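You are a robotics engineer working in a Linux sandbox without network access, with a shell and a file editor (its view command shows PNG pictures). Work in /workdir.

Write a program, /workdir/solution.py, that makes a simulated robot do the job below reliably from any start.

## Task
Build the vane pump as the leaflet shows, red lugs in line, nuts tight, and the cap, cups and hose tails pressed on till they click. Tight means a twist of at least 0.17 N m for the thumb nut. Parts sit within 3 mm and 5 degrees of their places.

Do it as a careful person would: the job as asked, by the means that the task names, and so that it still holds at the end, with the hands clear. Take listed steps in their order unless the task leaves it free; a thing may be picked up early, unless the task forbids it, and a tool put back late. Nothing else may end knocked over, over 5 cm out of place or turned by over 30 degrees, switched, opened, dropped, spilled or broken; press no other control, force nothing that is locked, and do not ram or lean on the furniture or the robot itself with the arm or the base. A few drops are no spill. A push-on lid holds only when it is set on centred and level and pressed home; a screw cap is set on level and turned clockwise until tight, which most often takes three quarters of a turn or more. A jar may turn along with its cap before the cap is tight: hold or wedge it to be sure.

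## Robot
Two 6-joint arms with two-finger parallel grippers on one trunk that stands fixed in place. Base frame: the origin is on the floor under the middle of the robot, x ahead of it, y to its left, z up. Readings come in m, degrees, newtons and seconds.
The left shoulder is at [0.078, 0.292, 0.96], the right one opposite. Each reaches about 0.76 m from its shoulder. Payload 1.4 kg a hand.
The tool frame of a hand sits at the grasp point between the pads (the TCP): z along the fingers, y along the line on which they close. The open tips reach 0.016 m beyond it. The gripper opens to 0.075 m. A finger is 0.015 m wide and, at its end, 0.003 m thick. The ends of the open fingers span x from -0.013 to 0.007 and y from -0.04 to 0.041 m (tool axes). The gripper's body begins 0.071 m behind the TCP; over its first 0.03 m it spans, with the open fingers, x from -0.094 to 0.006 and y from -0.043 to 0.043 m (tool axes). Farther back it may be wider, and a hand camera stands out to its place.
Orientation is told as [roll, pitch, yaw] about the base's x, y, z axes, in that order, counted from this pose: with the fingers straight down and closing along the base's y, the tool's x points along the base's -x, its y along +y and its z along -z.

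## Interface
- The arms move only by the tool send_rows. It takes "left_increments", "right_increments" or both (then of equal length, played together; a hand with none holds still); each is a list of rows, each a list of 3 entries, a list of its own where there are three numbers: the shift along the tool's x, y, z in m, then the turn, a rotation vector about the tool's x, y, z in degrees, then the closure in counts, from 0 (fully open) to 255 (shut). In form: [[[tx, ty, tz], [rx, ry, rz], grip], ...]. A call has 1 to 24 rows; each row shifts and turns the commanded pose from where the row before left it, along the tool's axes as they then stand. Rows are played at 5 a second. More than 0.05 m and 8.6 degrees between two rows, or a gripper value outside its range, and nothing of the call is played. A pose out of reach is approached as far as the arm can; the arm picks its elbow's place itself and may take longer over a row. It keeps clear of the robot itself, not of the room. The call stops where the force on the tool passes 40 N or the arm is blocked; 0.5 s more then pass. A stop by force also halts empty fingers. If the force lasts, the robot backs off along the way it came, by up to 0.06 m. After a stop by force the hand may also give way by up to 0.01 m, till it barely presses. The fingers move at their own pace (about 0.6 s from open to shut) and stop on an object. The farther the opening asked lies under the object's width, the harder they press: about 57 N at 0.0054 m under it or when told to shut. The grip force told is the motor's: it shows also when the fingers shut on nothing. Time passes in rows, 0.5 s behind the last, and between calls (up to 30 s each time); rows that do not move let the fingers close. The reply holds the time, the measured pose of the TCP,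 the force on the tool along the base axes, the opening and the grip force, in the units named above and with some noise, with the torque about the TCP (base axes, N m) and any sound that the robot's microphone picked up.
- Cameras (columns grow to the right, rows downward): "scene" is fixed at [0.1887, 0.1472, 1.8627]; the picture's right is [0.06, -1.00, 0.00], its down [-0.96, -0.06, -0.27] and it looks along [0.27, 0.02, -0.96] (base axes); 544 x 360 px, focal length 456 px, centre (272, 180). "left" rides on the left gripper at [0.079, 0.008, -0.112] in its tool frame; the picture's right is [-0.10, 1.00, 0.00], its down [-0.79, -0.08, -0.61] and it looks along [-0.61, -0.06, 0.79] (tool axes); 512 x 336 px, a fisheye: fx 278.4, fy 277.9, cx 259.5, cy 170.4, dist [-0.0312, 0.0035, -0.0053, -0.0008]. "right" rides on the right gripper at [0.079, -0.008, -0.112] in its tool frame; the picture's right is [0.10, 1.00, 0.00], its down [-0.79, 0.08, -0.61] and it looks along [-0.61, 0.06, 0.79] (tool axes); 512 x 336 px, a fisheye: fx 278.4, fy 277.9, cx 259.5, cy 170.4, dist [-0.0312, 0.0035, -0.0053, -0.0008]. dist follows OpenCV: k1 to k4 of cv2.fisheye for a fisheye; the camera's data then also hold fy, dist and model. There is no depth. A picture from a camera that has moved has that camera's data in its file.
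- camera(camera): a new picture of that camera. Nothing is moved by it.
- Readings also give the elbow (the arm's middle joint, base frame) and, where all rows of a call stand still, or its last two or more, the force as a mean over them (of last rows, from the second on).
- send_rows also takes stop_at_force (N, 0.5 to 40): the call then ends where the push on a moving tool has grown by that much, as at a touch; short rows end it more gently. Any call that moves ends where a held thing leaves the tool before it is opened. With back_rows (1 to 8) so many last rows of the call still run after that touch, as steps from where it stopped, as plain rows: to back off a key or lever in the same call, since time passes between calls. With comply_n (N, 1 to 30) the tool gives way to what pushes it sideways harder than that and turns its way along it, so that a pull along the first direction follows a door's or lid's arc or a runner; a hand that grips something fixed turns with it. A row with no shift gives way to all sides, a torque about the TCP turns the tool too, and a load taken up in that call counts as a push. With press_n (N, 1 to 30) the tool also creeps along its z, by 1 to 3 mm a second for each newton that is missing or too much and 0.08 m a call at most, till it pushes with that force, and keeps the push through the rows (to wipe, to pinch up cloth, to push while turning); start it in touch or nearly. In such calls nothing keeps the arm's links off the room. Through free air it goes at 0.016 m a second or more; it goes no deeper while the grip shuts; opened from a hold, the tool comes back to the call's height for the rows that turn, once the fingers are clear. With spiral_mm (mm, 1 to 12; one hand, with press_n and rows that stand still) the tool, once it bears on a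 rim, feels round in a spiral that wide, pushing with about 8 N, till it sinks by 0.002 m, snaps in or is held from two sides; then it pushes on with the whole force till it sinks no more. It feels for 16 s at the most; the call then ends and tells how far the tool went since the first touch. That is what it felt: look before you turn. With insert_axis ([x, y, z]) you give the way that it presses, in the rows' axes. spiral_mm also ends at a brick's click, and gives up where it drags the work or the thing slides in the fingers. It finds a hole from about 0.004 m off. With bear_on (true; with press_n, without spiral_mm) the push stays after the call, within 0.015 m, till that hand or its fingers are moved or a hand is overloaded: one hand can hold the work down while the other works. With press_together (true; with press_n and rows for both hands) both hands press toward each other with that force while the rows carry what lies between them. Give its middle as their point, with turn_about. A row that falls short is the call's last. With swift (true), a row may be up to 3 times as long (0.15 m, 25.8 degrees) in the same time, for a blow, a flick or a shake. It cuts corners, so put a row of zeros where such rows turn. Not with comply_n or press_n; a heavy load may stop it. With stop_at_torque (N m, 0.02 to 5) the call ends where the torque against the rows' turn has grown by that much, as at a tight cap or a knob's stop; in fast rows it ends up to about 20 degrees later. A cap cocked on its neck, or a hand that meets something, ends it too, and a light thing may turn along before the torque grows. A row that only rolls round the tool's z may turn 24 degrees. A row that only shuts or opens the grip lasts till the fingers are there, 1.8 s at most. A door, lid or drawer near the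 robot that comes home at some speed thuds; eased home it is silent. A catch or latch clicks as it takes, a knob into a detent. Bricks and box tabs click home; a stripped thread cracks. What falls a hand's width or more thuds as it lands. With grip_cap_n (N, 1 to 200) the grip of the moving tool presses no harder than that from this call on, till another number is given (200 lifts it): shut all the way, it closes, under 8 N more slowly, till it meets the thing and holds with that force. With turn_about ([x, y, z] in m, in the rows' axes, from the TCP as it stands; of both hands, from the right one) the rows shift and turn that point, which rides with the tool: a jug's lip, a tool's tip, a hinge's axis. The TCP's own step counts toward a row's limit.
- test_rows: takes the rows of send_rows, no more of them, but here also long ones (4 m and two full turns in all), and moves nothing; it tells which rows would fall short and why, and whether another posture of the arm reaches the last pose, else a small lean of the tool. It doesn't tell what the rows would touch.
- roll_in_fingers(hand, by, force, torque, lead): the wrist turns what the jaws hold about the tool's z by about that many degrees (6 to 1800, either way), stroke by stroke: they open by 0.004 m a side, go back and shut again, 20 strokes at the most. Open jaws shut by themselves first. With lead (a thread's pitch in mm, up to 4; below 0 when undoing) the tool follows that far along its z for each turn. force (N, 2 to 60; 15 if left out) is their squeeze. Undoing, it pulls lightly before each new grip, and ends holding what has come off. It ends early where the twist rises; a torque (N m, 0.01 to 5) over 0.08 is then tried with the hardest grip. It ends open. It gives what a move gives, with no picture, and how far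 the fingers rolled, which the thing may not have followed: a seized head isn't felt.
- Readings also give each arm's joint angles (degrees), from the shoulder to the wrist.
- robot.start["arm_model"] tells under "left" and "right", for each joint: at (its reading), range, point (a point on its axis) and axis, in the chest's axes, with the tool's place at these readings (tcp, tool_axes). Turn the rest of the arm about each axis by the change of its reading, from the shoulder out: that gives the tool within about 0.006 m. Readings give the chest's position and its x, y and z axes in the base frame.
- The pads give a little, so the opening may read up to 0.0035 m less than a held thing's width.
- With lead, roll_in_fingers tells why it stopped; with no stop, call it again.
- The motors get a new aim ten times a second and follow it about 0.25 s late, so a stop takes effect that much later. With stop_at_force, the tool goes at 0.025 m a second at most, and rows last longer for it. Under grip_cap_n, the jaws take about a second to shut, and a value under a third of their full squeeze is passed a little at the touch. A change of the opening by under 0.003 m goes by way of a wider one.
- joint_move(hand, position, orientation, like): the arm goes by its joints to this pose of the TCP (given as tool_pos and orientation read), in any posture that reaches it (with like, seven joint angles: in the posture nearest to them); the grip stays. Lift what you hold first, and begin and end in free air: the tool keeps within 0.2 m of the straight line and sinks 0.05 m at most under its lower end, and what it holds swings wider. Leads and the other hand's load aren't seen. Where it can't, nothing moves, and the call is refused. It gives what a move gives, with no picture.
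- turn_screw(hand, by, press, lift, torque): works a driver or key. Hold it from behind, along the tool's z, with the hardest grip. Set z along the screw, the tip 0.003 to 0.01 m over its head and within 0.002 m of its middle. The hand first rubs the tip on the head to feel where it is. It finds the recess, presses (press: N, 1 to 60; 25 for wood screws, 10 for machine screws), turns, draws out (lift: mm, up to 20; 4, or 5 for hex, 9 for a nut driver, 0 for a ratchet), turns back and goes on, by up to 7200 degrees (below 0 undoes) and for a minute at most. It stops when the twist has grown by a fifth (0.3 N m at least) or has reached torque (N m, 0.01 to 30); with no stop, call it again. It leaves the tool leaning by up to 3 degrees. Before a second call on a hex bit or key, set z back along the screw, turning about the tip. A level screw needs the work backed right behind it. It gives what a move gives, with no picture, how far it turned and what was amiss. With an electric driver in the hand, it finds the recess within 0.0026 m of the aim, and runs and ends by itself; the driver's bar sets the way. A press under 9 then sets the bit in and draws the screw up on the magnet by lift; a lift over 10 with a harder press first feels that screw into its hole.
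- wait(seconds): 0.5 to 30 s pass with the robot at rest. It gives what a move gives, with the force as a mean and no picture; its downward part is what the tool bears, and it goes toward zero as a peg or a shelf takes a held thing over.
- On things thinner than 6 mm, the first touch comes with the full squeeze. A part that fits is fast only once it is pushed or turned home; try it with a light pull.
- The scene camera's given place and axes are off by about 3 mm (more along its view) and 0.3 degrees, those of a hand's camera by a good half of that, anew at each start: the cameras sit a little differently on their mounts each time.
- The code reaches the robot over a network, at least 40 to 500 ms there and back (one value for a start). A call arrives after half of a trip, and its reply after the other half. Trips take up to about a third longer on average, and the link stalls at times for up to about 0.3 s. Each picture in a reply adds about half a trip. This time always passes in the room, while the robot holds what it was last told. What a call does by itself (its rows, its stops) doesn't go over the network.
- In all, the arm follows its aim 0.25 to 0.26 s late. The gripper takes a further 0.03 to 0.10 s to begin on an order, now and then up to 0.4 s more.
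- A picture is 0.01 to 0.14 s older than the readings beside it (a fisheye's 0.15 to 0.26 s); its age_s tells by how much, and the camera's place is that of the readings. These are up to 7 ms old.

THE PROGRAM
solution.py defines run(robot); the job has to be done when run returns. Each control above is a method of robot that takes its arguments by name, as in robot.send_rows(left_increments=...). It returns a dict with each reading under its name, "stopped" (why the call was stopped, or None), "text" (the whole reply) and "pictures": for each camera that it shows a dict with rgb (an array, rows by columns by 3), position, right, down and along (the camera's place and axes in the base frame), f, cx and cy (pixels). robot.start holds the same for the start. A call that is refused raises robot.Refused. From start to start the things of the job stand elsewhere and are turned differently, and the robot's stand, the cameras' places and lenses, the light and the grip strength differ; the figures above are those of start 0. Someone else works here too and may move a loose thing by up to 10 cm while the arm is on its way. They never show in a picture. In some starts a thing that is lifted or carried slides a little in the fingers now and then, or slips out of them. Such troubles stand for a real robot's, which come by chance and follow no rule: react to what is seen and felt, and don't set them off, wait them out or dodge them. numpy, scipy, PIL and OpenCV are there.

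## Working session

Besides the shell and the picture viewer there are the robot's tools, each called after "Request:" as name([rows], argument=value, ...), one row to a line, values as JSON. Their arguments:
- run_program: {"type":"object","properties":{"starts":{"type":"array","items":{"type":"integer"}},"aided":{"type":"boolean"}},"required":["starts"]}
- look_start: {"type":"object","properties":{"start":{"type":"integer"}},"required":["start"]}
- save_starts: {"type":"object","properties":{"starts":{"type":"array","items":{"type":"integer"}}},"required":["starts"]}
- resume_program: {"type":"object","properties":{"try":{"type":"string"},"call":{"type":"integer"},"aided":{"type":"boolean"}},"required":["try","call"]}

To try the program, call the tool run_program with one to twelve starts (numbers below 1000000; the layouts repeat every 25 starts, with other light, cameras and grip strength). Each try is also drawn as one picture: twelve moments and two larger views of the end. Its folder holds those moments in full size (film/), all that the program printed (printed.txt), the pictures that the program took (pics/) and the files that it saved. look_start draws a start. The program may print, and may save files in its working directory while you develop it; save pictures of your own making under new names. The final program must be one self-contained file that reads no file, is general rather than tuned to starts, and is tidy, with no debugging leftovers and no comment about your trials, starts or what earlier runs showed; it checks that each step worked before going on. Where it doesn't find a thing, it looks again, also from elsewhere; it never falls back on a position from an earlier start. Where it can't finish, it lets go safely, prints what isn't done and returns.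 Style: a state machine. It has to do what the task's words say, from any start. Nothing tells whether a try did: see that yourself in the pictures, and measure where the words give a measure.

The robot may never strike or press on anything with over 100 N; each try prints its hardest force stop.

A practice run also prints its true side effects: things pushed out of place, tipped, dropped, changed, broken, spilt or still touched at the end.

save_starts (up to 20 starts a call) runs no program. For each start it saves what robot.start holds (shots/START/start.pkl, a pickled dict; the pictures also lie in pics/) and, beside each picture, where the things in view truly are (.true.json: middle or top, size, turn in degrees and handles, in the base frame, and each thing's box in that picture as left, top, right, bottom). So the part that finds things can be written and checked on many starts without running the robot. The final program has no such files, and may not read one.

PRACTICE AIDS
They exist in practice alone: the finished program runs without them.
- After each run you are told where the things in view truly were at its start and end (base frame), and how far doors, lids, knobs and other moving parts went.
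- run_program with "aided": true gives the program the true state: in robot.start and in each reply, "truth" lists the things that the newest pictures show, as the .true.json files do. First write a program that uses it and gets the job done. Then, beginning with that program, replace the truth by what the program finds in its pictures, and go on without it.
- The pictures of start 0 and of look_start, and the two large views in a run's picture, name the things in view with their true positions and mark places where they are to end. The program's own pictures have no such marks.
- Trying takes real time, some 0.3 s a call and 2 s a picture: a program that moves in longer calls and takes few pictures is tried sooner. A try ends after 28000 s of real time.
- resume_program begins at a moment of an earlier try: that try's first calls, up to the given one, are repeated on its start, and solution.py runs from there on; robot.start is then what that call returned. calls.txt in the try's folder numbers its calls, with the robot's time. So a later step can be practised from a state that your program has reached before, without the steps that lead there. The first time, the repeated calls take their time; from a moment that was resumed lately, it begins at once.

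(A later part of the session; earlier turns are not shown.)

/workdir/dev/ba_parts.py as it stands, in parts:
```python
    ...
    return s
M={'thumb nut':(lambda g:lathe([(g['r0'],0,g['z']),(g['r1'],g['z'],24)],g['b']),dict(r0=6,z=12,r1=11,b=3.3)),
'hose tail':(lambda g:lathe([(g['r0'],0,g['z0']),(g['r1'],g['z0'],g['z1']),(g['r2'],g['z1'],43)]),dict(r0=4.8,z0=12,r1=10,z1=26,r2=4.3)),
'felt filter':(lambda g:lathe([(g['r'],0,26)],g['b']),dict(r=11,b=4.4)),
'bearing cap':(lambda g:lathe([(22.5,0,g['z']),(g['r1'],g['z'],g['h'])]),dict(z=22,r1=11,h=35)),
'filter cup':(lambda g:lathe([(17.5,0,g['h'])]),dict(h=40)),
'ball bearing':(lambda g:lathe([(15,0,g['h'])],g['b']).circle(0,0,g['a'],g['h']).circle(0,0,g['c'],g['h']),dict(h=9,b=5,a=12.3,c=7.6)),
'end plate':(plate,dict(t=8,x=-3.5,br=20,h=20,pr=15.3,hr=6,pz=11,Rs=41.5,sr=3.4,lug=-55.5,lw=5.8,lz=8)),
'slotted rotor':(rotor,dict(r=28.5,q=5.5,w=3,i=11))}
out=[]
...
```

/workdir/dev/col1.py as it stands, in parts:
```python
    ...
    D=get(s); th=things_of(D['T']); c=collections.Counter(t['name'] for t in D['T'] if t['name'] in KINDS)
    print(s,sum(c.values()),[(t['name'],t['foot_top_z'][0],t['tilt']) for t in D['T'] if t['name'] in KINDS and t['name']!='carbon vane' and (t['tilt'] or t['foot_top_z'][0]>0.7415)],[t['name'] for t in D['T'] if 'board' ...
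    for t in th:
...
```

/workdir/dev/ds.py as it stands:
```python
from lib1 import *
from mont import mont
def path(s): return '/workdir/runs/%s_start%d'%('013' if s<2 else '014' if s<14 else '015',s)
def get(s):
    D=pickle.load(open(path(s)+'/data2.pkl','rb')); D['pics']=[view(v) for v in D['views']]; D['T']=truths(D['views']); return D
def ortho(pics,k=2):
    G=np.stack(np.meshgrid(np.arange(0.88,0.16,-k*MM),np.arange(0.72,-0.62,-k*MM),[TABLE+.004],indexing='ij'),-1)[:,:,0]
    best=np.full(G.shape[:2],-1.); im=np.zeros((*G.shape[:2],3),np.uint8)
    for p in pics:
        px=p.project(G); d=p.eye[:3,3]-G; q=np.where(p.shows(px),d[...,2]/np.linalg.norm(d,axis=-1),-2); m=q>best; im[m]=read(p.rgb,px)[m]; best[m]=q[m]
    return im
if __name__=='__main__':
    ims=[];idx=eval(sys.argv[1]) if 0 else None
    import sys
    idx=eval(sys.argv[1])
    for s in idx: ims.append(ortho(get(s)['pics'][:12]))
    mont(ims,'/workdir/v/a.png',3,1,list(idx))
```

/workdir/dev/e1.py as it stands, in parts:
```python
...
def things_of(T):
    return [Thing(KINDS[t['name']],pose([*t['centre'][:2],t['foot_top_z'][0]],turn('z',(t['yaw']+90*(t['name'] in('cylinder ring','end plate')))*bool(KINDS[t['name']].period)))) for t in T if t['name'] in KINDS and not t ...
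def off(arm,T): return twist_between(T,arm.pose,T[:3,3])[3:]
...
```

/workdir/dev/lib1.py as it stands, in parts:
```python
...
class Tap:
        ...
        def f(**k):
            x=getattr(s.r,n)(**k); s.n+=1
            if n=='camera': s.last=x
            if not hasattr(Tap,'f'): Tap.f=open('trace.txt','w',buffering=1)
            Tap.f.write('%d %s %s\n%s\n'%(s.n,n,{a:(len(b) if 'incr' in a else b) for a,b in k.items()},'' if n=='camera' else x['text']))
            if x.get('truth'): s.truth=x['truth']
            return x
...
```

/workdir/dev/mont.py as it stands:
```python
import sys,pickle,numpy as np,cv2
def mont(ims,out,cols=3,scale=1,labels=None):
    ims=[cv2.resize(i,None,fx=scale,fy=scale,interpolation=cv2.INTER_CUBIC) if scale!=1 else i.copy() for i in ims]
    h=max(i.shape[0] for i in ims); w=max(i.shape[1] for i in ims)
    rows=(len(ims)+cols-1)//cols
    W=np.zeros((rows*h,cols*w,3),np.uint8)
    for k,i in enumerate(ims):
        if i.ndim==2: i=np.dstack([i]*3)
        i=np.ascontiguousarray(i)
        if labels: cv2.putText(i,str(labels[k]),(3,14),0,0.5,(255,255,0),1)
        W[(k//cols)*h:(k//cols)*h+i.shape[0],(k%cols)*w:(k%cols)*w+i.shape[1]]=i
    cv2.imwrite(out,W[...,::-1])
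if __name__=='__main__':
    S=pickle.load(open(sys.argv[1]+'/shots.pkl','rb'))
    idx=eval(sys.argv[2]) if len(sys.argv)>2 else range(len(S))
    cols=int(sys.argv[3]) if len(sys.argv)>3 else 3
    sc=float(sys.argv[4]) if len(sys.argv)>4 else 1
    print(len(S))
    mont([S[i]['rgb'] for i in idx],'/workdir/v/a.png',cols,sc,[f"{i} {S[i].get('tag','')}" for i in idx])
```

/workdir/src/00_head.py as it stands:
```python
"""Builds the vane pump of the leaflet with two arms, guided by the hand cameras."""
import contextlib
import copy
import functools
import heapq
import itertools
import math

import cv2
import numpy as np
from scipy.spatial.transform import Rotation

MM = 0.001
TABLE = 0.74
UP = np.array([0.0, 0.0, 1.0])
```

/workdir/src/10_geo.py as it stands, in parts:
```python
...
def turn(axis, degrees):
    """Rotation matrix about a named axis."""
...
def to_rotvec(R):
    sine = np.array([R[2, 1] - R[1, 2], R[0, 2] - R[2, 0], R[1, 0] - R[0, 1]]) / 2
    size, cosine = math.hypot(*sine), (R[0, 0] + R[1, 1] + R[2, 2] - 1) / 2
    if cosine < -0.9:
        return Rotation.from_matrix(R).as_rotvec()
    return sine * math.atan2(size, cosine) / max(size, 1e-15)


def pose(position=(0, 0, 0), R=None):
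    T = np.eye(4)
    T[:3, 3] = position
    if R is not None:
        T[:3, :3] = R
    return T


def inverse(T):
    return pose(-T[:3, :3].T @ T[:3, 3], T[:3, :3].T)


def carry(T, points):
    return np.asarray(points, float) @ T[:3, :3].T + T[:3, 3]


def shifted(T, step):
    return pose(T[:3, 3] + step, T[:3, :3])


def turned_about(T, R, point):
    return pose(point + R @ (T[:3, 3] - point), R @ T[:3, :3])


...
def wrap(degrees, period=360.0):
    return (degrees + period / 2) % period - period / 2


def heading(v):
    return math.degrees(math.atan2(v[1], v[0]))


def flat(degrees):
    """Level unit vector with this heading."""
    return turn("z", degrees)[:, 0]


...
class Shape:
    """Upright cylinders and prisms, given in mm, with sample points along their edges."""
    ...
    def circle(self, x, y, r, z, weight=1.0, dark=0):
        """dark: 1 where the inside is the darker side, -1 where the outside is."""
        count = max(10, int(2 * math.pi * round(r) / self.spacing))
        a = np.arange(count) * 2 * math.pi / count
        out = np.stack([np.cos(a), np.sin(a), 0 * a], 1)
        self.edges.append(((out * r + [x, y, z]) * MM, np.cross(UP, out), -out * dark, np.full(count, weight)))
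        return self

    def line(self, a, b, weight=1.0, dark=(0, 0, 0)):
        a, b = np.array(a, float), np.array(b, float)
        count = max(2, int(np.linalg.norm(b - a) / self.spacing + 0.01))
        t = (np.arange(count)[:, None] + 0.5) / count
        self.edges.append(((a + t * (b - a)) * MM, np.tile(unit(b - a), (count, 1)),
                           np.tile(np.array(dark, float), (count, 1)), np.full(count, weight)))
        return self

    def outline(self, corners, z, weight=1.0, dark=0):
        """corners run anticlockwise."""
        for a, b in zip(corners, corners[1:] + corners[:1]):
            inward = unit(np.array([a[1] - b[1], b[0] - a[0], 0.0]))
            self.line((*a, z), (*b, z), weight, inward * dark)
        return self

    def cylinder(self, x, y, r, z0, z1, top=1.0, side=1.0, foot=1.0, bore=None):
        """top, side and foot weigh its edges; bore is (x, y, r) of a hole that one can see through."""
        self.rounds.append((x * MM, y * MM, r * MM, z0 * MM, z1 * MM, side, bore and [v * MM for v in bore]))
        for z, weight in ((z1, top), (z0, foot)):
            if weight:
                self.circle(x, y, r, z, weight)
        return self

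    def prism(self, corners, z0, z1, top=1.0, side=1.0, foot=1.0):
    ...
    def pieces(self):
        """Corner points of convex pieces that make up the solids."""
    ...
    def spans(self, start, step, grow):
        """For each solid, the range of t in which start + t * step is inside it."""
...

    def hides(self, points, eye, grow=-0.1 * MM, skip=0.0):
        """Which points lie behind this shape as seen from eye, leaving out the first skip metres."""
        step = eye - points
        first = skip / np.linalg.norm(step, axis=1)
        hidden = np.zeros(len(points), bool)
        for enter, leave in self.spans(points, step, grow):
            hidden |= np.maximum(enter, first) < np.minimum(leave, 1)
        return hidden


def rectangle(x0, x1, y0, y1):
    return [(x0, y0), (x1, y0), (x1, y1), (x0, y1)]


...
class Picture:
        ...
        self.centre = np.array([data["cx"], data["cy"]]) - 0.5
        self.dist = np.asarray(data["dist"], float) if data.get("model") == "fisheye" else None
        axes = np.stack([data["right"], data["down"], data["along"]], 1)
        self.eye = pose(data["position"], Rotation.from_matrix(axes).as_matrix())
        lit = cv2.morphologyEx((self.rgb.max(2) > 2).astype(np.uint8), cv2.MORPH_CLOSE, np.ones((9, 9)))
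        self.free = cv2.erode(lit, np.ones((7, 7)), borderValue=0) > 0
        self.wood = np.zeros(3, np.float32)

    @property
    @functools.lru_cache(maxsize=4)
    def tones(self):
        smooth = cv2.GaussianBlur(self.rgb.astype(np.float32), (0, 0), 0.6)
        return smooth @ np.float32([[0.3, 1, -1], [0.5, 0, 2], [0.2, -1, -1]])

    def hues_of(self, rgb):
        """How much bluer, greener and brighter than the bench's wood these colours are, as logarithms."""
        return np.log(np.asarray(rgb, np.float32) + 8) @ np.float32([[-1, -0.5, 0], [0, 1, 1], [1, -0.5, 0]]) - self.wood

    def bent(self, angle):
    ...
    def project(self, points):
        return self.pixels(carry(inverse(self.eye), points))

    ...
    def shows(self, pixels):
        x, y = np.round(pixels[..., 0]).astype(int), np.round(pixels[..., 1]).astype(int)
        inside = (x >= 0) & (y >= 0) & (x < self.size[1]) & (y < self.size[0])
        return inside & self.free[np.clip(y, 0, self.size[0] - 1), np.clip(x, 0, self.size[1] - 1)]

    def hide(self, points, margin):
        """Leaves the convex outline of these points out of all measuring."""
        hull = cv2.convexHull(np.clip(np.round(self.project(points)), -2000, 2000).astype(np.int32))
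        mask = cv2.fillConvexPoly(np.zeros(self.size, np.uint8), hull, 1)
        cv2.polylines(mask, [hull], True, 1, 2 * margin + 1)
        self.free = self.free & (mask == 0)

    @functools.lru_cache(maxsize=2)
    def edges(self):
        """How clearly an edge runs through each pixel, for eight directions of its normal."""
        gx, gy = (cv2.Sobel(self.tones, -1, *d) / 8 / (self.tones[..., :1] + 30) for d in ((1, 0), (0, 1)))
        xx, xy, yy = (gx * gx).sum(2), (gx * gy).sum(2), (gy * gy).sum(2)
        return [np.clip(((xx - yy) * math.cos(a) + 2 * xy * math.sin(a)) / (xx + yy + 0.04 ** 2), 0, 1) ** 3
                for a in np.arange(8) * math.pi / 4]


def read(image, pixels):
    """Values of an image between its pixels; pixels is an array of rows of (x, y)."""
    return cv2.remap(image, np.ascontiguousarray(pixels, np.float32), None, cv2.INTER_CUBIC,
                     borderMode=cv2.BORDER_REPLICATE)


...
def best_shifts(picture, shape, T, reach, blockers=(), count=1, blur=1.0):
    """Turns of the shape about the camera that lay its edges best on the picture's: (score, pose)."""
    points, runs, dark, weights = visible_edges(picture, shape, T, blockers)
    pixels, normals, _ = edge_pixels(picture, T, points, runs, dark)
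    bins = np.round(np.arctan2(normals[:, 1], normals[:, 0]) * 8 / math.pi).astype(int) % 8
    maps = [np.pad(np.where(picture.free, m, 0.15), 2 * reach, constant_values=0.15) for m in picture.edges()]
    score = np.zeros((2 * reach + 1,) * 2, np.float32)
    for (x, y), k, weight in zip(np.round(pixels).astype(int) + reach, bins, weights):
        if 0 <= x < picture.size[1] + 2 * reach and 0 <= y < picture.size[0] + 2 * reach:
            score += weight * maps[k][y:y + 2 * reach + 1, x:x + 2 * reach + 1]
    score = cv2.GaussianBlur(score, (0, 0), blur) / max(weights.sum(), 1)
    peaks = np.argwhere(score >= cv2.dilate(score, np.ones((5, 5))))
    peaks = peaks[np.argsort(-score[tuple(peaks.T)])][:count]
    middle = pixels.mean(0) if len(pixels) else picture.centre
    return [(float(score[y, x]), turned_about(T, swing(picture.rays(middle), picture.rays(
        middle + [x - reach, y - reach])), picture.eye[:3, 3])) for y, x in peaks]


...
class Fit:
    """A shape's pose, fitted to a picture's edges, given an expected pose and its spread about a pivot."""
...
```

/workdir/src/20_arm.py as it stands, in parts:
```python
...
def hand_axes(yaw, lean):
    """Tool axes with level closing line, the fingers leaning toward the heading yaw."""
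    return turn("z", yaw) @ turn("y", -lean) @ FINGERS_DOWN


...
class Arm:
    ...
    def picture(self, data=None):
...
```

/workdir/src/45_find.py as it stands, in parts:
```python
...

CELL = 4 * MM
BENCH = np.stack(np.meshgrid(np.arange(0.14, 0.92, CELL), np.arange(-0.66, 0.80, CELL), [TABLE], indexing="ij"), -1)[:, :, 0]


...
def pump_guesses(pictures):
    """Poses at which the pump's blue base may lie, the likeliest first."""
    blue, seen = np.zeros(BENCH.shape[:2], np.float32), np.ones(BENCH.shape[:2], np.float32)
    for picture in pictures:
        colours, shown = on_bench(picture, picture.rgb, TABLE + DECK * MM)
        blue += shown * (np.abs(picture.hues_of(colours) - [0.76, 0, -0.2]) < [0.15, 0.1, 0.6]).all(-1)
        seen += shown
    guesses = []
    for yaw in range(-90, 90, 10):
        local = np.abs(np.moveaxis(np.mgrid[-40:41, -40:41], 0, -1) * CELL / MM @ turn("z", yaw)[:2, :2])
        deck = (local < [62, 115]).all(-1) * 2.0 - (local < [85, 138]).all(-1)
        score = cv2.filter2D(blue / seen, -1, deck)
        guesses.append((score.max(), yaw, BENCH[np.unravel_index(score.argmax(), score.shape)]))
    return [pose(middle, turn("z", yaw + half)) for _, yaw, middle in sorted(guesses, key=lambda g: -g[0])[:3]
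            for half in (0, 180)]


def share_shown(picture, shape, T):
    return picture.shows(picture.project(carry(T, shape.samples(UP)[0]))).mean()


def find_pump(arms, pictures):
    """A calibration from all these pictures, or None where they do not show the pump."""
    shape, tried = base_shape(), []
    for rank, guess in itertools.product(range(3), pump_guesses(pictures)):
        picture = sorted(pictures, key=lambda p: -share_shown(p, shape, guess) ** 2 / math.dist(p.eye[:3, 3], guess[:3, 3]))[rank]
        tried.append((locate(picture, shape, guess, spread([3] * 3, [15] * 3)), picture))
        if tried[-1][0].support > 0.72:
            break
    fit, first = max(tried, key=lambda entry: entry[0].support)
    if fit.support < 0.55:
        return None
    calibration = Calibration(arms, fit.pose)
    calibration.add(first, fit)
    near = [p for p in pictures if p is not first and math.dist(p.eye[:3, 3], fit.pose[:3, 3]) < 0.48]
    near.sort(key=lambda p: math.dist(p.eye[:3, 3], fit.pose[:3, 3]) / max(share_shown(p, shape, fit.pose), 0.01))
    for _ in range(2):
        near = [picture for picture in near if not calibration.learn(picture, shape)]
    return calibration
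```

View /workdir/v/a.png

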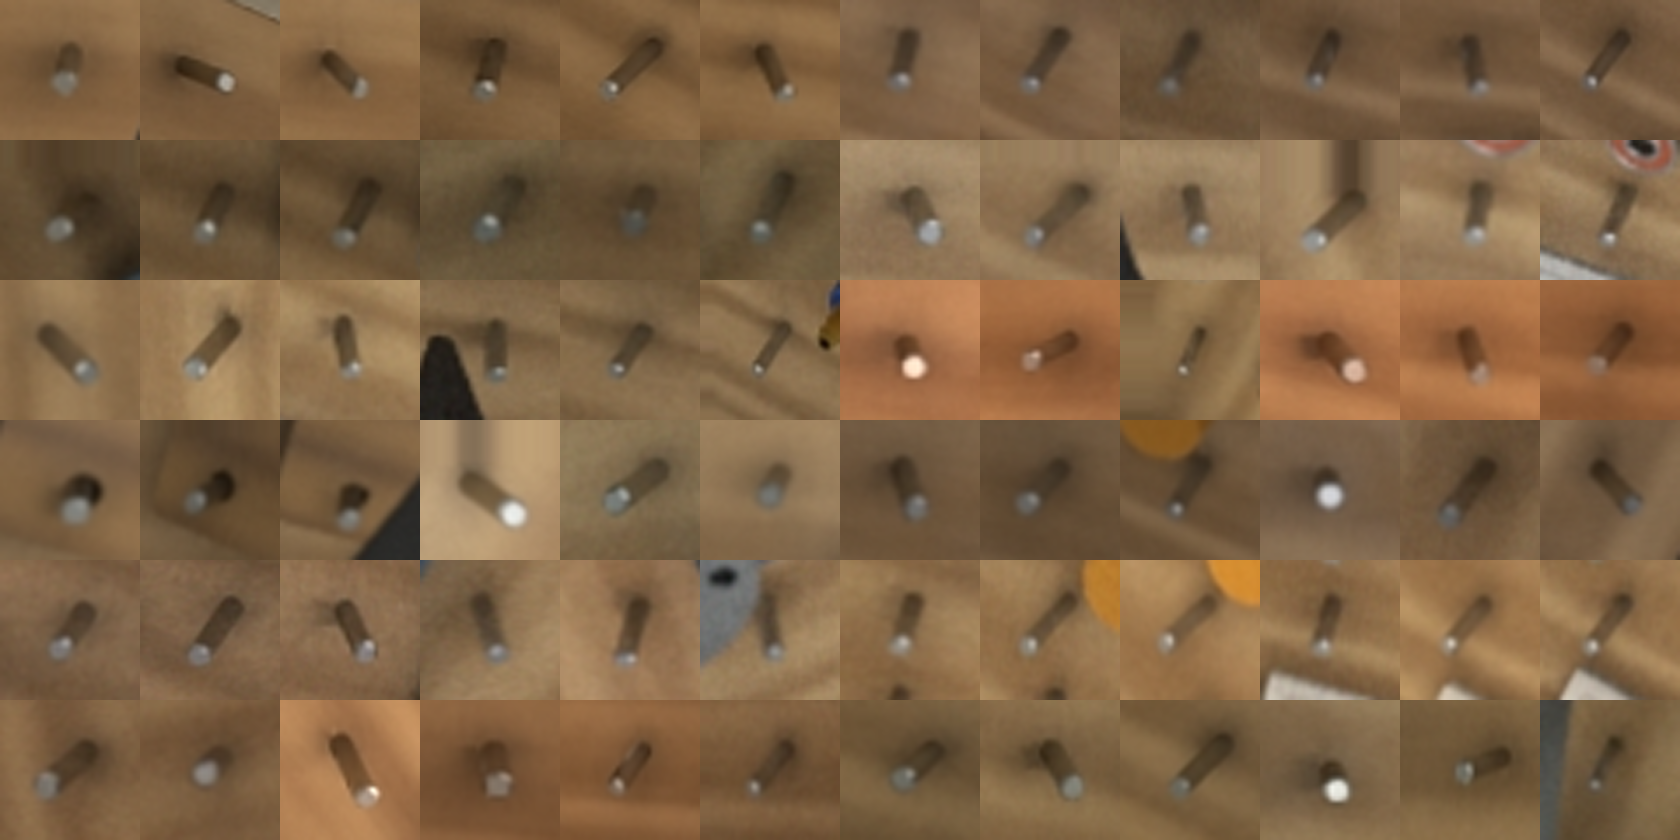

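```bash
cd /workdir; python - <<'E'
import re
p='src/10_geo.py'; s=open(p).read()
s=s.replace('''    @property
    @functools.lru_cache(maxsize=4)
    def tones(self):''','''    @functools.cached_property
    def tones(self):''')
a=s.index('    @functools.lru_cache(maxsize=2)\n    def edges'); b=s.index('def read(image')
s=s[:a]+'''    def edges(self, corner, size):
        """How clearly an edge runs through each pixel of a window, for eight directions of its normal."""
        pixels = np.stack(np.meshgrid(*(c + np.arange(n) for c, n in zip(corner, size))), -1)
        field, shown = edge_field(read(self.tones, pixels), 0.04), self.shows(pixels)
        return [np.where(shown, np.clip(field @ np.float32([math.cos(a), math.sin(a)]), 0, 1) ** 3, np.float32(0.15))
                for a in np.arange(8) * math.pi / 4]


def edge_field(tones, faint):
    """Each pixel's edge as a vector of length up to one, at twice the angle of its normal."""
    gx, gy = (cv2.Sobel(tones, -1, *d) / 8 / (tones[..., :1] + 30) for d in ((1, 0), (0, 1)))
    xx, xy, yy = (gx * gx).sum(2), (gx * gy).sum(2), (gy * gy).sum(2)
    return np.stack([xx - yy, 2 * xy], -1) / (xx + yy + faint ** 2)[..., None]


'''+s[b:]
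a=s.index('    bins = np.round(np.arctan2(normals'); b=s.index('    score = cv2.GaussianBlur(score')
s=s[:a]+'''    if len(pixels) < 4:
        return [(0.0, T)]
    bins = np.round(np.arctan2(normals[:, 1], normals[:, 0]) * 8 / math.pi).astype(int) % 8
    places = np.clip(np.round(pixels).astype(int), -reach - 1, np.array(picture.size[::-1]) + reach)
    maps = picture.edges(places.min(0) - reach, np.ptp(places, axis=0) + 2 * reach + 1)
    score = np.zeros((2 * reach + 1,) * 2, np.float32)
    for (x, y), k, weight in zip(places - places.min(0), bins, weights):
        score += weight * maps[k][y:y + 2 * reach + 1, x:x + 2 * reach + 1]
'''+s[b:]
s=s.replace("    middle = pixels.mean(0) if len(pixels) else picture.centre\n","    middle = pixels.mean(0)\n")
s=s.replace('''    def hides(self, points, eye, grow=-0.1 * MM, skip=0.0):''','''    def upper_side(self, T, spacing):
        """Points well inside the outline on what faces up when the shape lies at T, in its own frame."""
        corners = carry(T, np.concatenate(list(self.pieces())))
        axes = [np.arange(a + (b - a) % spacing / 2, b, spacing) for a, b in zip(corners.min(0), corners.max(0))]
        start = carry(inverse(T), np.stack(np.meshgrid(axes[0], axes[1], [corners[:, 2].max()]), -1).reshape(-1, 3))
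        down = np.tile(-T[2, :3], (len(start), 1))
        depth = np.min([np.where(a < b, a, np.inf) for a, b in self.spans(start, down, -1.2 * MM)], 0)
        hit = np.isfinite(depth)
        return start[hit] + down[hit] * (depth[hit, None] - 1.2 * MM)

    def hides(self, points, eye, grow=-0.1 * MM, skip=0.0):''')
open(p,'w').write(s)
E
cat > src/30_parts.py <<'E'


# ---------------------------------------------------------------- the pump and its parts, in mm

DECK, HOUSING, BOLT_CIRCLE, SHAFT_X, WING = 17.4, 51.2, 41.5, -3.5, 88.0
PORT_X, POST_X, POST_SEAT, POST_TOP, STUD_TOP, SHAFT_TOP = -37.5, 14.5, 29.5, 52.0, 98.4, 105.4
STUDS = [flat(a)[:2] * BOLT_CIRCLE for a in (0, 120, 240)]
DOWELS = [flat(a)[:2] * BOLT_CIRCLE for a in (60, -60)]
LUG = rectangle(-55.7, -49.5, -5.8, 5.8)


def at(x, y, z, yaw=0.0):
    return pose(np.array([x, y, z]) * MM, turn("z", yaw))


def base_shape():
    shape = Shape(2.5).prism(rectangle(-65.4, 58.2, -114.8, 114.8), 0, DECK, 0, 0, 0)
    for z in (0, DECK):
        for a, b in (((-65.4, -104), (-65.4, 104)), ((58.2, -104), (58.2, 104)),
                     ((-56, 114.8), (48, 114.8)), ((-56, -114.8), (48, -114.8))):
            shape.line((*a, z), (*b, z))
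    shape.cylinder(0, 0, 52, DECK, HOUSING, side=0).prism(rectangle(-55.5, -51.5, -5.8, 5.8), DECK, 50.2)
    for y in (WING, -WING):
        shape.circle(PORT_X, y, 5.1, DECK, dark=1).outline(rectangle(-62.5, -50, y - 13.1, y + 13.1), DECK)
        shape.cylinder(POST_X, y, 19.9, DECK, 23.4, side=0).cylinder(POST_X, y, 13.6, 23.4, POST_SEAT, side=0)
        shape.cylinder(POST_X, y, 3.75, POST_SEAT, POST_TOP, foot=0)
    for hole in DOWELS:
        shape.circle(*hole, 3.9, HOUSING, dark=1)
    for stud in STUDS:
        shape.cylinder(*stud, 2.85, HOUSING, STUD_TOP, foot=0)
    shape.prism(rectangle(SHAFT_X - 5.3, SHAFT_X + 5.3, -5.3, 5.3), HOUSING, 78.2)
    return shape.cylinder(SHAFT_X, 0, 4.9, 78.2, SHAFT_TOP, foot=0)


def lathe(steps, bore=0.0):
    shape = Shape(1.5)
    for r, z0, z1 in steps:
        shape.cylinder(0, 0, r, z0, z1)
    if bore:
        shape.circle(0, 0, bore, steps[-1][2] - 0.01, dark=1).circle(0, 0, bore, 0.01, dark=1)
    return shape


def tube(inner, outer, z0, z1):
    return Shape().cylinder(0, 0, outer, z0, z1, bore=(0, 0, inner))


def rotor_shape():
    shape = Shape(2).cylinder(0, 0, 28.5, 0, 30).outline(rectangle(-5.6, 5.6, -5.6, 5.6), 30, dark=1)
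    for R in (turn("z", a) for a in range(0, 360, 90)):
        shape.line(R @ [11.1, -2.8, 30], R @ [11.1, 2.8, 30], 1, R[:, 0])
        for sign in (1, -1):
            shape.line(R @ [11.1, 2.8 * sign, 30], R @ [28, 2.8 * sign, 30], 1, -sign * R[:, 1])
    return shape


def ring_shape():
    shape = Shape(2.5).cylinder(0, 0, 50, 0, 30, bore=(0, 0, 33)).circle(0, 0, 33, 30).circle(0, 0, 33, 0, 0.5)
    for holes, r in ((STUDS, 3.4), (DOWELS, 4.4)):
        for hole in holes:
            shape.circle(*hole, r, 30, dark=1)
    return shape.prism(LUG, 0, 29.3)


def plate_shape():
    shape = Shape(2.5).cylinder(0, 0, 50, 0, 8).cylinder(SHAFT_X, 0, 18.6, 8, 19.7).circle(SHAFT_X, 0, 15.7, 19.7)
    for hole in STUDS:
        shape.circle(*hole, 3.2, 8, dark=1)
    return shape.prism(LUG, 0, 7.3)


BASE = base_shape()


# Each paint spans two hues (bluer, greener and brighter than the wood), as lit from above and as shaded.
PAINTS = {"wood": [(0.03, 0.0, 0.35), (-0.12, 0.01, -0.7)], "steel": [(0.5, -0.04, 0.7), (0.3, -0.03, -0.1)],
          "iron": [(0.53, -0.04, -0.45), (0.2, -0.02, -1.2)], "black": [(0.5, -0.04, -0.8), (0.2, -0.02, -1.7)],
          "felt": [(0.33, -0.01, 0.7), (0.22, 0.0, 0.2)], "brass": [(-0.4, 0.22, 0.2), (-1.05, 0.33, -0.6)],
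          "orange": [(-0.75, 0.2, 0.25), (-1.1, 0.3, -0.5)], "blue": [(0.95, -0.13, -0.4), (1.35, -0.17, -0.8)],
          "red": [(-0.35, -0.35, -0.5), (-0.75, -0.45, -1.1)], "seal": [(-0.1, -0.13, -0.1), (-0.4, -0.22, -0.5)]}


def paint_shares(hues):
    """For each of these hues, how likely it is to be each paint rather than wood or something else."""
    scale = np.float32([8.5, 18, 4])
    hues, likelihoods = hues * scale, []
    for lit, shaded in np.float32(list(PAINTS.values())) * scale:
        span, away = shaded - lit, hues - lit
        away = away - np.clip(away @ span / (span @ span), 0, 1)[..., None] * span
        likelihoods.append(np.exp(-0.5 * np.einsum("...i,...i", away, away)))
    return np.stack([value / (value + (k > 0) * likelihoods[0] + 0.1) for k, value in enumerate(likelihoods)], -1)


PAD = np.array([-1.0, 0.0, 7.0]) * MM


class Kind:
    """A sort of part.

    A grip is a point between the pads, the fingers' heading and the width there.
    marks pairs paints with the shapes that bear them; the first is the one to look for."""

    def __init__(self, name, shape, marks, grips, period=0, flips=False, tumbles=True, weight=0.3):
        self.name, self.shape, self.period, self.flips, self.weight = name, shape, period, flips, weight
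        self.marks = [(list(PAINTS).index(paint), region or shape) for paint, region in marks]
        self.squeeze = 35.0 if weight < 1 else 55.0
        self.points = np.concatenate(list(shape.pieces()))
        self.height, self.radius = self.points[:, 2].max(), np.hypot(*self.points[:, :2].T).max()
        self.middle = UP * self.height / 2
        over = pose(UP * self.height, turn("y", 180))
        turns = [pose(R=turn("z", a)) for a in range(0, 360, period or 15)]
        self.symmetries = np.array(turns + [over @ T for T in turns if flips])
        self.rests = [np.eye(4)] + [over] * (tumbles and not flips)
        if tumbles:
            self.rests.append(pose([0, self.height / 2, self.points[:, 1].max()], turn("x", 90)))
        self.skins = [[(paint, region.upper_side(rest, np.ptp(next(region.pieces()), axis=0).max() / 9))
                       for paint, region in self.marks] for rest in self.rests]
        leans = range(-170, 181, 10) if tumbles else range(-30, 61, 10)
        self.grasps = np.array([pose(np.array(point) * MM, hand_axes(yaw, lean)) @ pose(-PAD)
                                for point, yaw, _ in grips for lean in leans])
        self.widths = np.repeat([width for _, _, width in grips], len(leans))


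def round_kind(name, steps, bore, mark, station, width, **options):
    return Kind(name, lathe(steps, bore), [mark], [((0, 0, station), 0, width)], **options)


DOWEL = round_kind("dowel pin", [(3.9, 0, 28)], 0, ("steel", None), 23, 7.8, flips=True)
NUT = round_kind("thumb nut", [(5.9, 0, 12.2), (11, 12.2, 24)], 3.1, ("brass", tube(3, 11, 12.2, 24)), 19, 22)
FILTER = round_kind("felt filter", [(11, 0, 26)], 4.4, ("felt", tube(4.4, 11, 0, 26)), 20, 22, flips=True)
CAP = round_kind("bearing cap", [(22.5, 0, 22), (11, 22, 35)], 0, ("black", None), 32, 22)
CUP = round_kind("filter cup", [(17.5, 0, 41)], 0, ("orange", None), 30, 35)
BLUE_TAIL, RED_TAIL = (round_kind(colour + " hose tail", [(4.8, 0, 12), (10, 12, 26), (4.4, 26, 43)], 0,
                                  (colour, tube(4.4, 10, 12, 26)), 26, 20) for colour in ("blue", "red"))
BEARING = Kind("ball bearing", lathe([(15, 0, 8.6)], 5.1).circle(0, 0, 12.3, 8.6).circle(0, 0, 7.75, 8.6),
               [("seal", tube(7.4, 12.6, 0, 8.6))], [((0, 0, 9), 0, 30)], tumbles=False)
VANE = Kind("carbon vane", Shape(1.5).prism(rectangle(-8.4, 8.4, -2.4, 2.4), 0, 29), [("black", None)],
            [((x, 0, 25), 0, 4.8) for x in (0, -4, 4)] + [((0, 0, 25), 90, 16.8)], 180, flips=True)
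ROTOR = Kind("slotted rotor", rotor_shape(), [("iron", tube(8, 28.5, 0, 30))],
             [((0, 0, 23), yaw, 57) for yaw in range(0, 90, 15)], 90, tumbles=False, weight=4.7)
RING = Kind("cylinder ring", ring_shape(), [("steel", tube(33, 50, 0, 30)), ("red", Shape().prism(LUG, 0, 5))],
            [((*flat(a)[:2] * BOLT_CIRCLE, 22), a + side, 17) for a in range(0, 360, 15) if abs(a - 180) > 15
             for side in (90, -90)], 360, tumbles=False, weight=3.5)
PLATE = Kind("end plate", plate_shape(), [("steel", tube(8, 50, 0, 8)), ("red", Shape().prism(LUG, 0, 7.3))],
             [((SHAFT_X, 0, 17), yaw, 37.2) for yaw in range(0, 360, 15)], 360, tumbles=False, weight=1.8)


class Stand:
    """A wooden block that holds parts ready in its sockets."""

    TOP = 17

    def __init__(self, width, length, sockets, holes=(), pegs=()):
        self.shape = Shape(2.5).prism(rectangle(-width / 2, width / 2, -length / 2, length / 2), 0, self.TOP)
        self.sockets = sockets
        for hole in holes:
            self.shape.circle(*hole, self.TOP, 2.0, dark=1)
        for peg in pegs:
            self.shape.cylinder(*peg, 2.4, self.TOP, 27, 0, 0, 0)


HOLDER = Stand(36, 135.4, [(VANE, at(0, y, 8)) for y in (-48, -16, 16, 48)])
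RACK = Stand(83.6, 196, [(DOWEL, at(22, y, 4)) for y in (78, 34)] + [(NUT, at(-22, y, 17)) for y in (70, 14, -42)]
             + [(tail, at(22, y, 5)) for y in (-18, -70) for tail in (BLUE_TAIL, RED_TAIL)],
             [(22, 78, 4.4), (22, 34, 4.4), (22, -18, 5.1), (22, -70, 5.1)], [(-22, 70), (-22, 14), (-22, -42)])
E
sed -i 's/Shape().prism(LUG, 0, 5)/Shape().prism(rectangle(-55.7, -49.5, -5.8, 5.8), 20, 29.3)/' src/30_parts.py; sed -i 's/Shape().prism(rectangle(-55.7, -49.5, -5.8, 5.8), 20, 29.3)/Shape().prism(LUG, 20, 29.3)/' src/30_parts.py
cd dev; python - <<'E'
from ds import *
for k in (DOWEL,NUT,FILTER,CAP,CUP,BLUE_TAIL,BEARING,VANE,ROTOR,RING,PLATE): print(k.name,[[len(p) for _,p in sk] for sk in k.skins])
D=get(3); print([(t['centre'],t['yaw']) for t in D['T'] if 'vane' in t['name']])
E
```

```text
dowel pin [[1], [9]]
thumb nut [[140], [140], [120]]
felt filter [[20], [54]]
bearing cap [[61], [61], [42]]
filter cup [[44], [44], [64]]
blue hose tail [[64], [64], [88]]
ball bearing [[186]]
carbon vane [[0], [32]]
slotted rotor [[184]]
cylinder ring [[340, 21]]
end plate [[320, 21]]
[([0.319, 0.227, 0.763], -18.0), ([0.309, 0.196, 0.763], -18.0), ([0.299, 0.166, 0.763], -18.0), ([0.289, 0.136, 0.763], -18.0)]
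```

```bash
cd /workdir; python - <<'E'
p='src/10_geo.py'; s=open(p).read()
a=s.index('    def upper_side'); b=s.index('    def hides(self')
s=s[:a]+'''    def upper_side(self, T):
        """Some points well inside the outline on what faces up when the shape lies at T, in its own frame."""
        corners = carry(T, np.concatenate(list(self.pieces())))
        axes = [np.arange(a, b, MM) for a, b in zip(corners.min(0), corners.max(0))]
        start = carry(inverse(T), np.stack(np.meshgrid(axes[0], axes[1], [corners[:, 2].max()]), -1).reshape(-1, 3))
        down = np.tile(-T[2, :3], (len(start), 1))
        depth = np.min([np.where(a < b, a, np.inf) for a, b in self.spans(start, down, -1.2 * MM)], 0)
        hit = np.random.default_rng(0).permutation(np.flatnonzero(np.isfinite(depth)))[:80]
        return start[hit] + down[hit] * (depth[hit, None] - 1.2 * MM)

'''+s[b:]
open(p,'w').write(s)
p='src/30_parts.py'; s=open(p).read()
s=s.replace('''[[(paint, region.upper_side(rest, np.ptp(next(region.pieces()), axis=0).max() / 9))
                       for paint, region in self.marks] for rest in self.rests]''','''[[(paint, region.upper_side(rest)) for paint, region in self.marks] for rest in self.rests]''')
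open(p,'w').write(s)
p='src/45_find.py'; s=open(p).read()
s=s.replace('''CELL = 4 * MM
BENCH = np.stack(np.meshgrid(np.arange(0.14, 0.92, CELL), np.arange(-0.66, 0.80, CELL), [TABLE], indexing="ij"), -1)[:, :, 0]
''','''CELL = 2.5 * MM
BENCH = np.float32(np.mgrid[0.14:0.92:CELL, -0.66:0.74:CELL, TABLE:1].transpose(1, 2, 3, 0)[:, :, 0])


def cells_around(reach):
    """The offsets, in mm, of the bench's cells up to so many mm from one of them."""
    count = math.ceil(reach * MM / CELL)
    return np.moveaxis(np.mgrid[-count:count + 1, -count:count + 1], 0, -1) * CELL / MM
''')
s=s.replace('''np.abs(np.moveaxis(np.mgrid[-40:41, -40:41], 0, -1) * CELL / MM @ turn("z", yaw)[:2, :2])''','''np.abs(cells_around(160) @ turn("z", yaw)[:2, :2])''')
s=s.replace("    shape, tried = base_shape(), []\n","    shape, tried = BASE, []\n")
open(p,'w').write(s)
E
cat > src/47_things.py <<'E'


# ---------------------------------------------------------------- finding the parts

class Thing:
    """A loose part where it was seen last, and how well it was seen."""

    def __init__(self, kind, T, score=0.0):
        self.kind, self.pose, self.score = kind, T, score

    @property
    def middle(self):
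        return carry(self.pose, self.kind.middle)

    @property
    def rest(self):
        """Which of its kind's ways to rest it is nearest to."""
        return int(np.argmax([rest[2, :3] @ self.pose[2, :3] for rest in self.kind.rests]))

    @property
    def solid(self):
        return self.kind.shape, self.pose

    def spread(self, slide, yaw):
        """Covariance of its pose as it rests, about its middle."""
        turns = self.kind.period or abs(self.pose[2, 2]) < 0.5
        return spread([0.3, 0.3, yaw if turns else 0.01], [slide, slide, min(slide, 1.5)])

    def settled(self, T):
        """The same part, level, where this pose puts it."""
        yaw = math.degrees(to_rotvec(T[:3, :3] @ self.pose[:3, :3].T)[2])
        turned = turned_about(self.pose, turn("z", yaw), self.middle)
        return Thing(self.kind, shifted(turned, carry(T, self.kind.middle) - self.middle), self.score)


def paint_match(picture, thing, blockers=()):
    """How well the part's upper side shows its colours; None where it is mostly hidden."""
    matches = []
    for paint, skin in thing.kind.skins[thing.rest]:
        points = carry(thing.pose, skin)
        pixels = picture.project(points)
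        shown = picture.shows(pixels) & ~thing.kind.shape.hides(skin, carry(inverse(thing.pose), picture.eye[:3, 3]), -MM)
        for shape, T in blockers:
            shown &= ~shape.hides(carry(inverse(T), points), carry(inverse(T), picture.eye[:3, 3]))
        if shown.mean() > 0.3:
            matches.append(paint_shares(picture.hues_of(read(picture.rgb, pixels[None, shown])))[0, :, paint].mean())
        elif not matches:
            return None
    return matches[0] * (0.7 + 0.3 * matches[-1])


def near(solids, point, reach=0.2):
    return [(shape, T) for shape, T in solids if math.dist(T[:2, 3], point[:2]) < reach]


def glimpse(picture, thing, slide, yaw, blockers=()):
    """Looks for a part within some mm and degrees of its expected pose: the part as seen and the fit."""
    shape, middle = thing.kind.shape, thing.middle
    reach = round(2 * slide * MM * picture.focal[0] / math.dist(picture.eye[:3, 3], middle))
    starts = [T for _, T in best_shifts(picture, shape, thing.pose, reach, blockers, 2)] if reach > 3 else [None]
    found = []
    for start in starts:
        fit = Fit(picture, shape, thing.pose, thing.spread(slide, yaw), middle, start, blockers)
        seen = thing.settled(fit.pose)
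        seen.score = fit.support * (paint_match(picture, seen, blockers) or 0.0) ** 0.5
        found.append((seen, fit))
    return max(found, key=lambda entry: entry[0].score - 0.02 * entry[1].surprise)


def peaks_of(score, apart, least, count):
    """The cells of a map's highest peaks."""
    size = 2 * round(apart * MM / CELL) + 1
    cells = np.argwhere((score >= cv2.dilate(score, np.ones((size, size)))) & (score > least))
    return [tuple(cell) for cell in cells[np.argsort(-score[tuple(cells.T)])][:count]]


class Overview:
    """What several pictures together show at each of some heights over the bench."""

    HEIGHTS = np.array([8, 17, 27, 37])

    def __init__(self, pictures, tall=(), level=0.0):
        self.pictures, self.level = pictures, level
        self.paints = np.zeros((len(self.HEIGHTS), *BENCH.shape[:2], len(PAINTS)), np.float32)
        self.edges = np.zeros((*BENCH.shape[:2], 2), np.float32)
        self.weights = np.zeros(self.paints.shape[:3], np.float32)
        for picture in pictures:
            picture, shares = copy.copy(picture), paint_shares(picture.hues_of(cv2.GaussianBlur(picture.rgb, (0, 0), 0.7)))
            for shape, T in tall:
                for piece in shape.pieces():
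                    picture.hide(carry(T, piece), 1)
            for k, height in enumerate(self.HEIGHTS):
                points = BENCH + np.float32(UP * (height + level) * MM)
                pixels = np.float32(picture.project(points))
                weight = picture.shows(pixels) * np.float32(0.01 / ((points - picture.eye[:3, 3]) ** 2).sum(-1) ** 2)
                self.paints[k] += cv2.remap(shares, pixels, None, cv2.INTER_LINEAR) * weight[..., None]
                self.weights[k] += weight
                if height == Stand.TOP:
                    self.edges += edge_field(read(picture.tones, pixels), 0.05) * cv2.erode(weight, None)[..., None]
        self.paints /= self.weights[..., None] + 1e-4
        self.edges /= self.weights[list(self.HEIGHTS).index(Stand.TOP), ..., None] + 1e-4

    def views_of(self, point, count):
        """The nearest pictures that show this point."""
        showing = [picture for picture in self.pictures if picture.shows(picture.project(point))]
        return sorted(showing, key=lambda picture: math.dist(picture.eye[:3, 3], point))[:count]

    def stand(self, stand):
        """The pose of a wooden block, or None."""
        points, runs, _, weights = (np.concatenate(column) for column in zip(*stand.shape.edges))
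        top, guesses = np.abs(points[:, 2] - stand.TOP * MM) < 1e-6, []
        offsets = cells_around(np.linalg.norm(points, axis=1).max() / MM + 3)
        wood = cv2.blur(np.ascontiguousarray(self.paints[1, ..., 0]), (25, 25))
        for yaw in range(0, 360, 3):
            R, kernel = turn("z", yaw), np.zeros(offsets.shape, np.float32)
            cells = np.round((points[top] @ R.T)[:, :2] / CELL).astype(int) + len(offsets) // 2
            angles = 2 * np.arctan2(*(runs[top] @ R.T)[:, :2].T)
            np.add.at(kernel, tuple(cells.T), np.stack([np.cos(angles), -np.sin(angles)], 1) * weights[top, None])
            score = sum(cv2.filter2D(self.edges[..., k], -1, kernel[..., k]) for k in (0, 1)) / weights[top].sum() * wood
            guesses += [(score[cell], pose(BENCH[cell], R)) for cell in peaks_of(score, 20, 0.05, 2)]
        found = []
        for _, T in sorted(guesses, key=lambda guess: -guess[0])[:12]:
            fits = [Fit(picture, stand.shape, T, spread([0.3, 0.3, 3], [3, 3, 1.5])) for picture in self.views_of(T[:3, 3], 3)]
            found += [(np.mean([fit.support for fit in fits]), max(fits, key=lambda fit: fit.support * fit.seen).pose)]
        support, T = max(found, key=lambda entry: entry[0], default=(0, None))
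        dbg("stand", [round(f[0], 2) for f in found], [round(float(g[0]), 2) for g in sorted(guesses, key=lambda guess: -guess[0])[:12]])
        return pose([*T[:2, 3], TABLE], turn("z", heading(T[:, 0]))) if support > 0.3 else None

    def guesses(self, kind, count):
        """Poses in which parts of this kind may rest, by their colour."""
        for rest, ((paint, skin), *_) in zip(kind.rests, kind.skins):
            skin = carry(rest, skin) / MM
            radii, distance = np.hypot(*skin[:, :2].T), np.linalg.norm(cells_around(kind.radius / MM + 20), axis=-1)
            inside = (distance <= radii.max() + 0.5) & (distance >= radii.min() - 2)
            outside = np.abs(distance - radii.max() - 9) < 4
            plane = self.paints[np.abs(self.HEIGHTS - skin[:, 2].mean()).argmin(), ..., paint]
            score = cv2.filter2D(plane, -1, inside / inside.sum() - outside / outside.sum())
            yaws = range(0, kind.period or (1 if rest[2, 2] ** 2 > 0.5 else 180 if kind.flips else 360), 10)
            for cell in peaks_of(score, kind.radius / MM + 4, 0.06, count):
                things = [Thing(kind, pose(BENCH[cell] + UP * self.level * MM, turn("z", yaw)) @ rest) for yaw in yaws]
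                yield things

    def judged(self, things, blockers):
        """The best of these guesses at one part, refined and scored in the nearest pictures."""
        blockers = near(blockers, things[0].middle)
        views = [picture for picture in self.views_of(things[0].middle, 7)
                 if share_shown(picture, *things[0].solid) > 0.7 and paint_match(picture, things[0], blockers) is not None][:3]
        if not views:
            return things[0]
        if len(things) > 1:
            things.sort(key=lambda thing: -sum(outline_match(picture, thing) * (paint_match(picture, thing) or 0) for picture in views[:2]))
        best = things[0]
        for thing in things[:2]:
            seen = [glimpse(picture, thing, 3, 6, blockers)[0] for picture in views]
            thing = max(seen, key=lambda each: each.score)
            thing.score = float(np.mean([each.score for each in seen]))
            best = max(best, thing, key=lambda each: each.score)
        return best


def outline_match(picture, thing):
    return best_shifts(picture, thing.kind.shape, thing.pose, 4)[0][0]
E
cat >> src/00_head.py <<'E'


def dbg(*words):  # dbg
    print(*words)  # dbg
E
cd dev; cat > d2.py <<'E'
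from ds import *
import sys
for s in eval(sys.argv[1]):
    D=get(s); t=time.time(); O=Overview(D['pics'],[(BASE,D['pump'])]); t1=time.time()
    H,R=O.stand(HOLDER),O.stand(RACK); t2=time.time()
    V=[t for t in D['T'] if 'vane' in t['name']]
    print(s,'t %.1f %.1f'%(t1-t,t2-t1),'holder',H is not None and ((H[:2,3]-np.mean([v['centre'][:2] for v in V],0))*1e3,round(wrap(heading(H[:,0])-V[0]['yaw'],180))),'rack',R is not None and (R[:2,3]*1e3,round(heading(R[:,0]))))
E
python d2.py 'range(0,25,3)'
```

```text
stand [np.float64(0.08), np.float64(0.08), np.float64(0.12), np.float64(0.12), np.float64(0.08), np.float64(0.08), np.float64(0.05), np.float64(0.05), np.float64(0.06), np.float64(0.06), np.float64(0.12), np.float64(0.12)] [0.22, 0.22, 0.22, 0.22, 0.21, 0.21, 0.21, 0.21, 0.21, 0.21, 0.21, 0.21]
stand [np.float64(0.1), np.float64(0.1), np.float64(0.08), np.float64(0.25), np.float64(0.09), np.float64(0.25), np.float64(0.05), np.float64(0.09), np.float64(0.1), np.float64(0.09), np.float64(0.05), np.float64(0.04)] [0.13, 0.13, 0.13, 0.12, 0.12, 0.12, 0.12, 0.12, 0.12, 0.12, 0.12, 0.12]
0 t 3.0 5.9 holder False rack False
stand [np.float64(0.12), np.float64(0.12), np.float64(0.11), np.float64(0.11), np.float64(0.1), np.float64(0.1), np.float64(0.13), np.float64(0.13), np.float64(0.09), np.float64(0.09), np.float64(0.1), np.float64(0.1)] [0.21, 0.21, 0.21, 0.21, 0.2, 0.2, 0.2, 0.2, 0.2, 0.2, 0.2, 0.2]
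stand [np.float64(0.15), np.float64(0.12), np.float64(0.14), np.float64(0.14), np.float64(0.13), np.float64(0.14), np.float64(0.14), np.float64(0.12), np.float64(0.09), np.float64(0.14), np.float64(0.07), np.float64(0.14)] [0.14, 0.14, 0.13, 0.13, 0.13, 0.13, 0.13, 0.13, 0.12, 0.12, 0.12, 0.12]
3 t 3.7 6.2 holder False rack False
stand [np.float64(0.08), np.float64(0.08), np.float64(0.11), np.float64(0.11), np.float64(0.08), np.float64(0.08), np.float64(0.09), np.float64(0.09), np.float64(0.1), np.float64(0.1), np.float64(0.13), np.float64(0.13)] [0.22, 0.22, 0.21, 0.21, 0.21, 0.21, 0.21, 0.21, 0.2, 0.2, 0.2, 0.2]
stand [np.float64(0.11), np.float64(0.12), np.float64(0.11), np.float64(0.21), np.float64(0.2), np.float64(0.18), np.float64(0.11), np.float64(0.06), np.float64(0.16), np.float64(0.1), np.float64(0.09), np.float64(0.11)] [0.17, 0.16, 0.14, 0.14, 0.14, 0.14, 0.14, 0.13, 0.13, 0.13, 0.13, 0.13]
6 t 2.8 5.5 holder False rack False
stand [np.float64(0.09), np.float64(0.09), np.float64(0.08), np.float64(0.08), np.float64(0.06), np.float64(0.06), np.float64(0.06), np.float64(0.06), np.float64(0.05), np.float64(0.05), np.float64(0.07), np.float64(0.07)] [0.24, 0.24, 0.24, 0.24, 0.23, 0.23, 0.23, 0.23, 0.23, 0.23, 0.23, 0.23]
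stand [np.float64(0.11), np.float64(0.09), np.float64(0.15), np.float64(0.06), np.float64(0.1), np.float64(0.05), np.float64(0.04), np.float64(0.05), np.float64(0.08), np.float64(0.1), np.float64(0.03), np.float64(0.11)] [0.18, 0.18, 0.15, 0.15, 0.14, 0.14, 0.14, 0.14, 0.14, 0.14, 0.14, 0.14]
9 t 2.5 5.2 holder False rack False
stand [np.float64(0.09), np.float64(0.09), np.float64(0.06), np.float64(0.06), np.float64(0.06), np.float64(0.06), np.float64(0.08), np.float64(0.08), np.float64(0.1), np.float64(0.1), np.float64(0.08), np.float64(0.08)] [0.22, 0.22, 0.21, 0.21, 0.21, 0.21, 0.21, 0.21, 0.21, 0.21, 0.2, 0.2]
stand [np.float64(0.19), np.float64(0.08), np.float64(0.07), np.float64(0.16), np.float64(0.11), np.float64(0.09), np.float64(0.14), np.float64(0.11), np.float64(0.07), np.float64(0.09), np.float64(0.08), np.float64(0.14)] [0.14, 0.13, 0.13, 0.13, 0.13, 0.13, 0.13, 0.13, 0.13, 0.13, 0.13, 0.13]
12 t 2.8 5.6 holder False rack False
stand [np.float64(0.12), np.float64(0.12), np.float64(0.1), np.float64(0.1), np.float64(0.08), np.float64(0.08), np.float64(0.08), np.float64(0.08), np.float64(0.11), np.float64(0.11), np.float64(0.1), np.float64(0.1)] [0.21, 0.21, 0.21, 0.21, 0.21, 0.21, 0.21, 0.21, 0.21, 0.21, 0.2, 0.2]
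stand [np.float64(0.1), np.float64(0.07), np.float64(0.05), np.float64(0.05), np.float64(0.1), np.float64(0.15), np.float64(0.16), np.float64(0.16), np.float64(0.17), np.float64(0.07), np.float64(0.13), np.float64(0.15)] [0.14, 0.13, 0.13, 0.13, 0.13, 0.13, 0.13, 0.13, 0.12, 0.12, 0.12, 0.12]
15 t 2.4 5.4 holder False rack False
stand [np.float64(0.13), np.float64(0.13), np.float64(0.14), np.float64(0.14), np.float64(0.14), np.float64(0.14), np.float64(0.14), np.float64(0.14), np.float64(0.24), np.float64(0.24), np.float64(0.14), np.float64(0.14)] [0.22, 0.22, 0.21, 0.21, 0.21, 0.21, 0.2, 0.2, 0.2, 0.2, 0.2, 0.2]
stand [np.float64(0.15), np.float64(0.12), np.float64(0.17), np.float64(0.11), np.float64(0.14), np.float64(0.1), np.float64(0.15), np.float64(0.16), np.float64(0.16), np.float64(0.14), np.float64(0.14), np.float64(0.12)] [0.14, 0.13, 0.13, 0.13, 0.13, 0.12, 0.12, 0.12, 0.12, 0.12, 0.12, 0.12]
18 t 2.5 7.0 holder False rack False
stand [np.float64(0.1), np.float64(0.1), np.float64(0.12), np.float64(0.12), np.float64(0.11), np.float64(0.11), np.float64(0.1), np.float64(0.1), np.float64(0.11), np.float64(0.11), np.float64(0.09), np.float64(0.09)] [0.23, 0.23, 0.23, 0.23, 0.23, 0.23, 0.23, 0.23, 0.22, 0.22, 0.22, 0.22]
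stand [np.float64(0.13), np.float64(0.11), np.float64(0.09), np.float64(0.11), np.float64(0.1), np.float64(0.15), np.float64(0.12), np.float64(0.08), np.float64(0.06), np.float64(0.07), np.float64(0.06), np.float64(0.14)] [0.18, 0.18, 0.16, 0.15, 0.15, 0.15, 0.14, 0.14, 0.14, 0.14, 0.14, 0.14]
21 t 3.5 7.0 holder False rack False
stand [np.float64(0.21), np.float64(0.21), np.float64(0.21), np.float64(0.21), np.float64(0.17), np.float64(0.17), np.float64(0.19), np.float64(0.19), np.float64(0.12), np.float64(0.12), np.float64(0.07), np.float64(0.07)] [0.22, 0.22, 0.22, 0.22, 0.2, 0.2, 0.2, 0.2, 0.2, 0.2, 0.19, 0.19]
stand [np.float64(0.12), np.float64(0.09), np.float64(0.24), np.float64(0.1), np.float64(0.12), np.float64(0.16), np.float64(0.09), np.float64(0.15), np.float64(0.11), np.float64(0.11), np.float64(0.1), np.float64(0.1)] [0.13, 0.13, 0.12, 0.12, 0.12, 0.12, 0.12, 0.12, 0.12, 0.12, 0.12, 0.12]
24 t 3.3 7.5 holder False rack False
```

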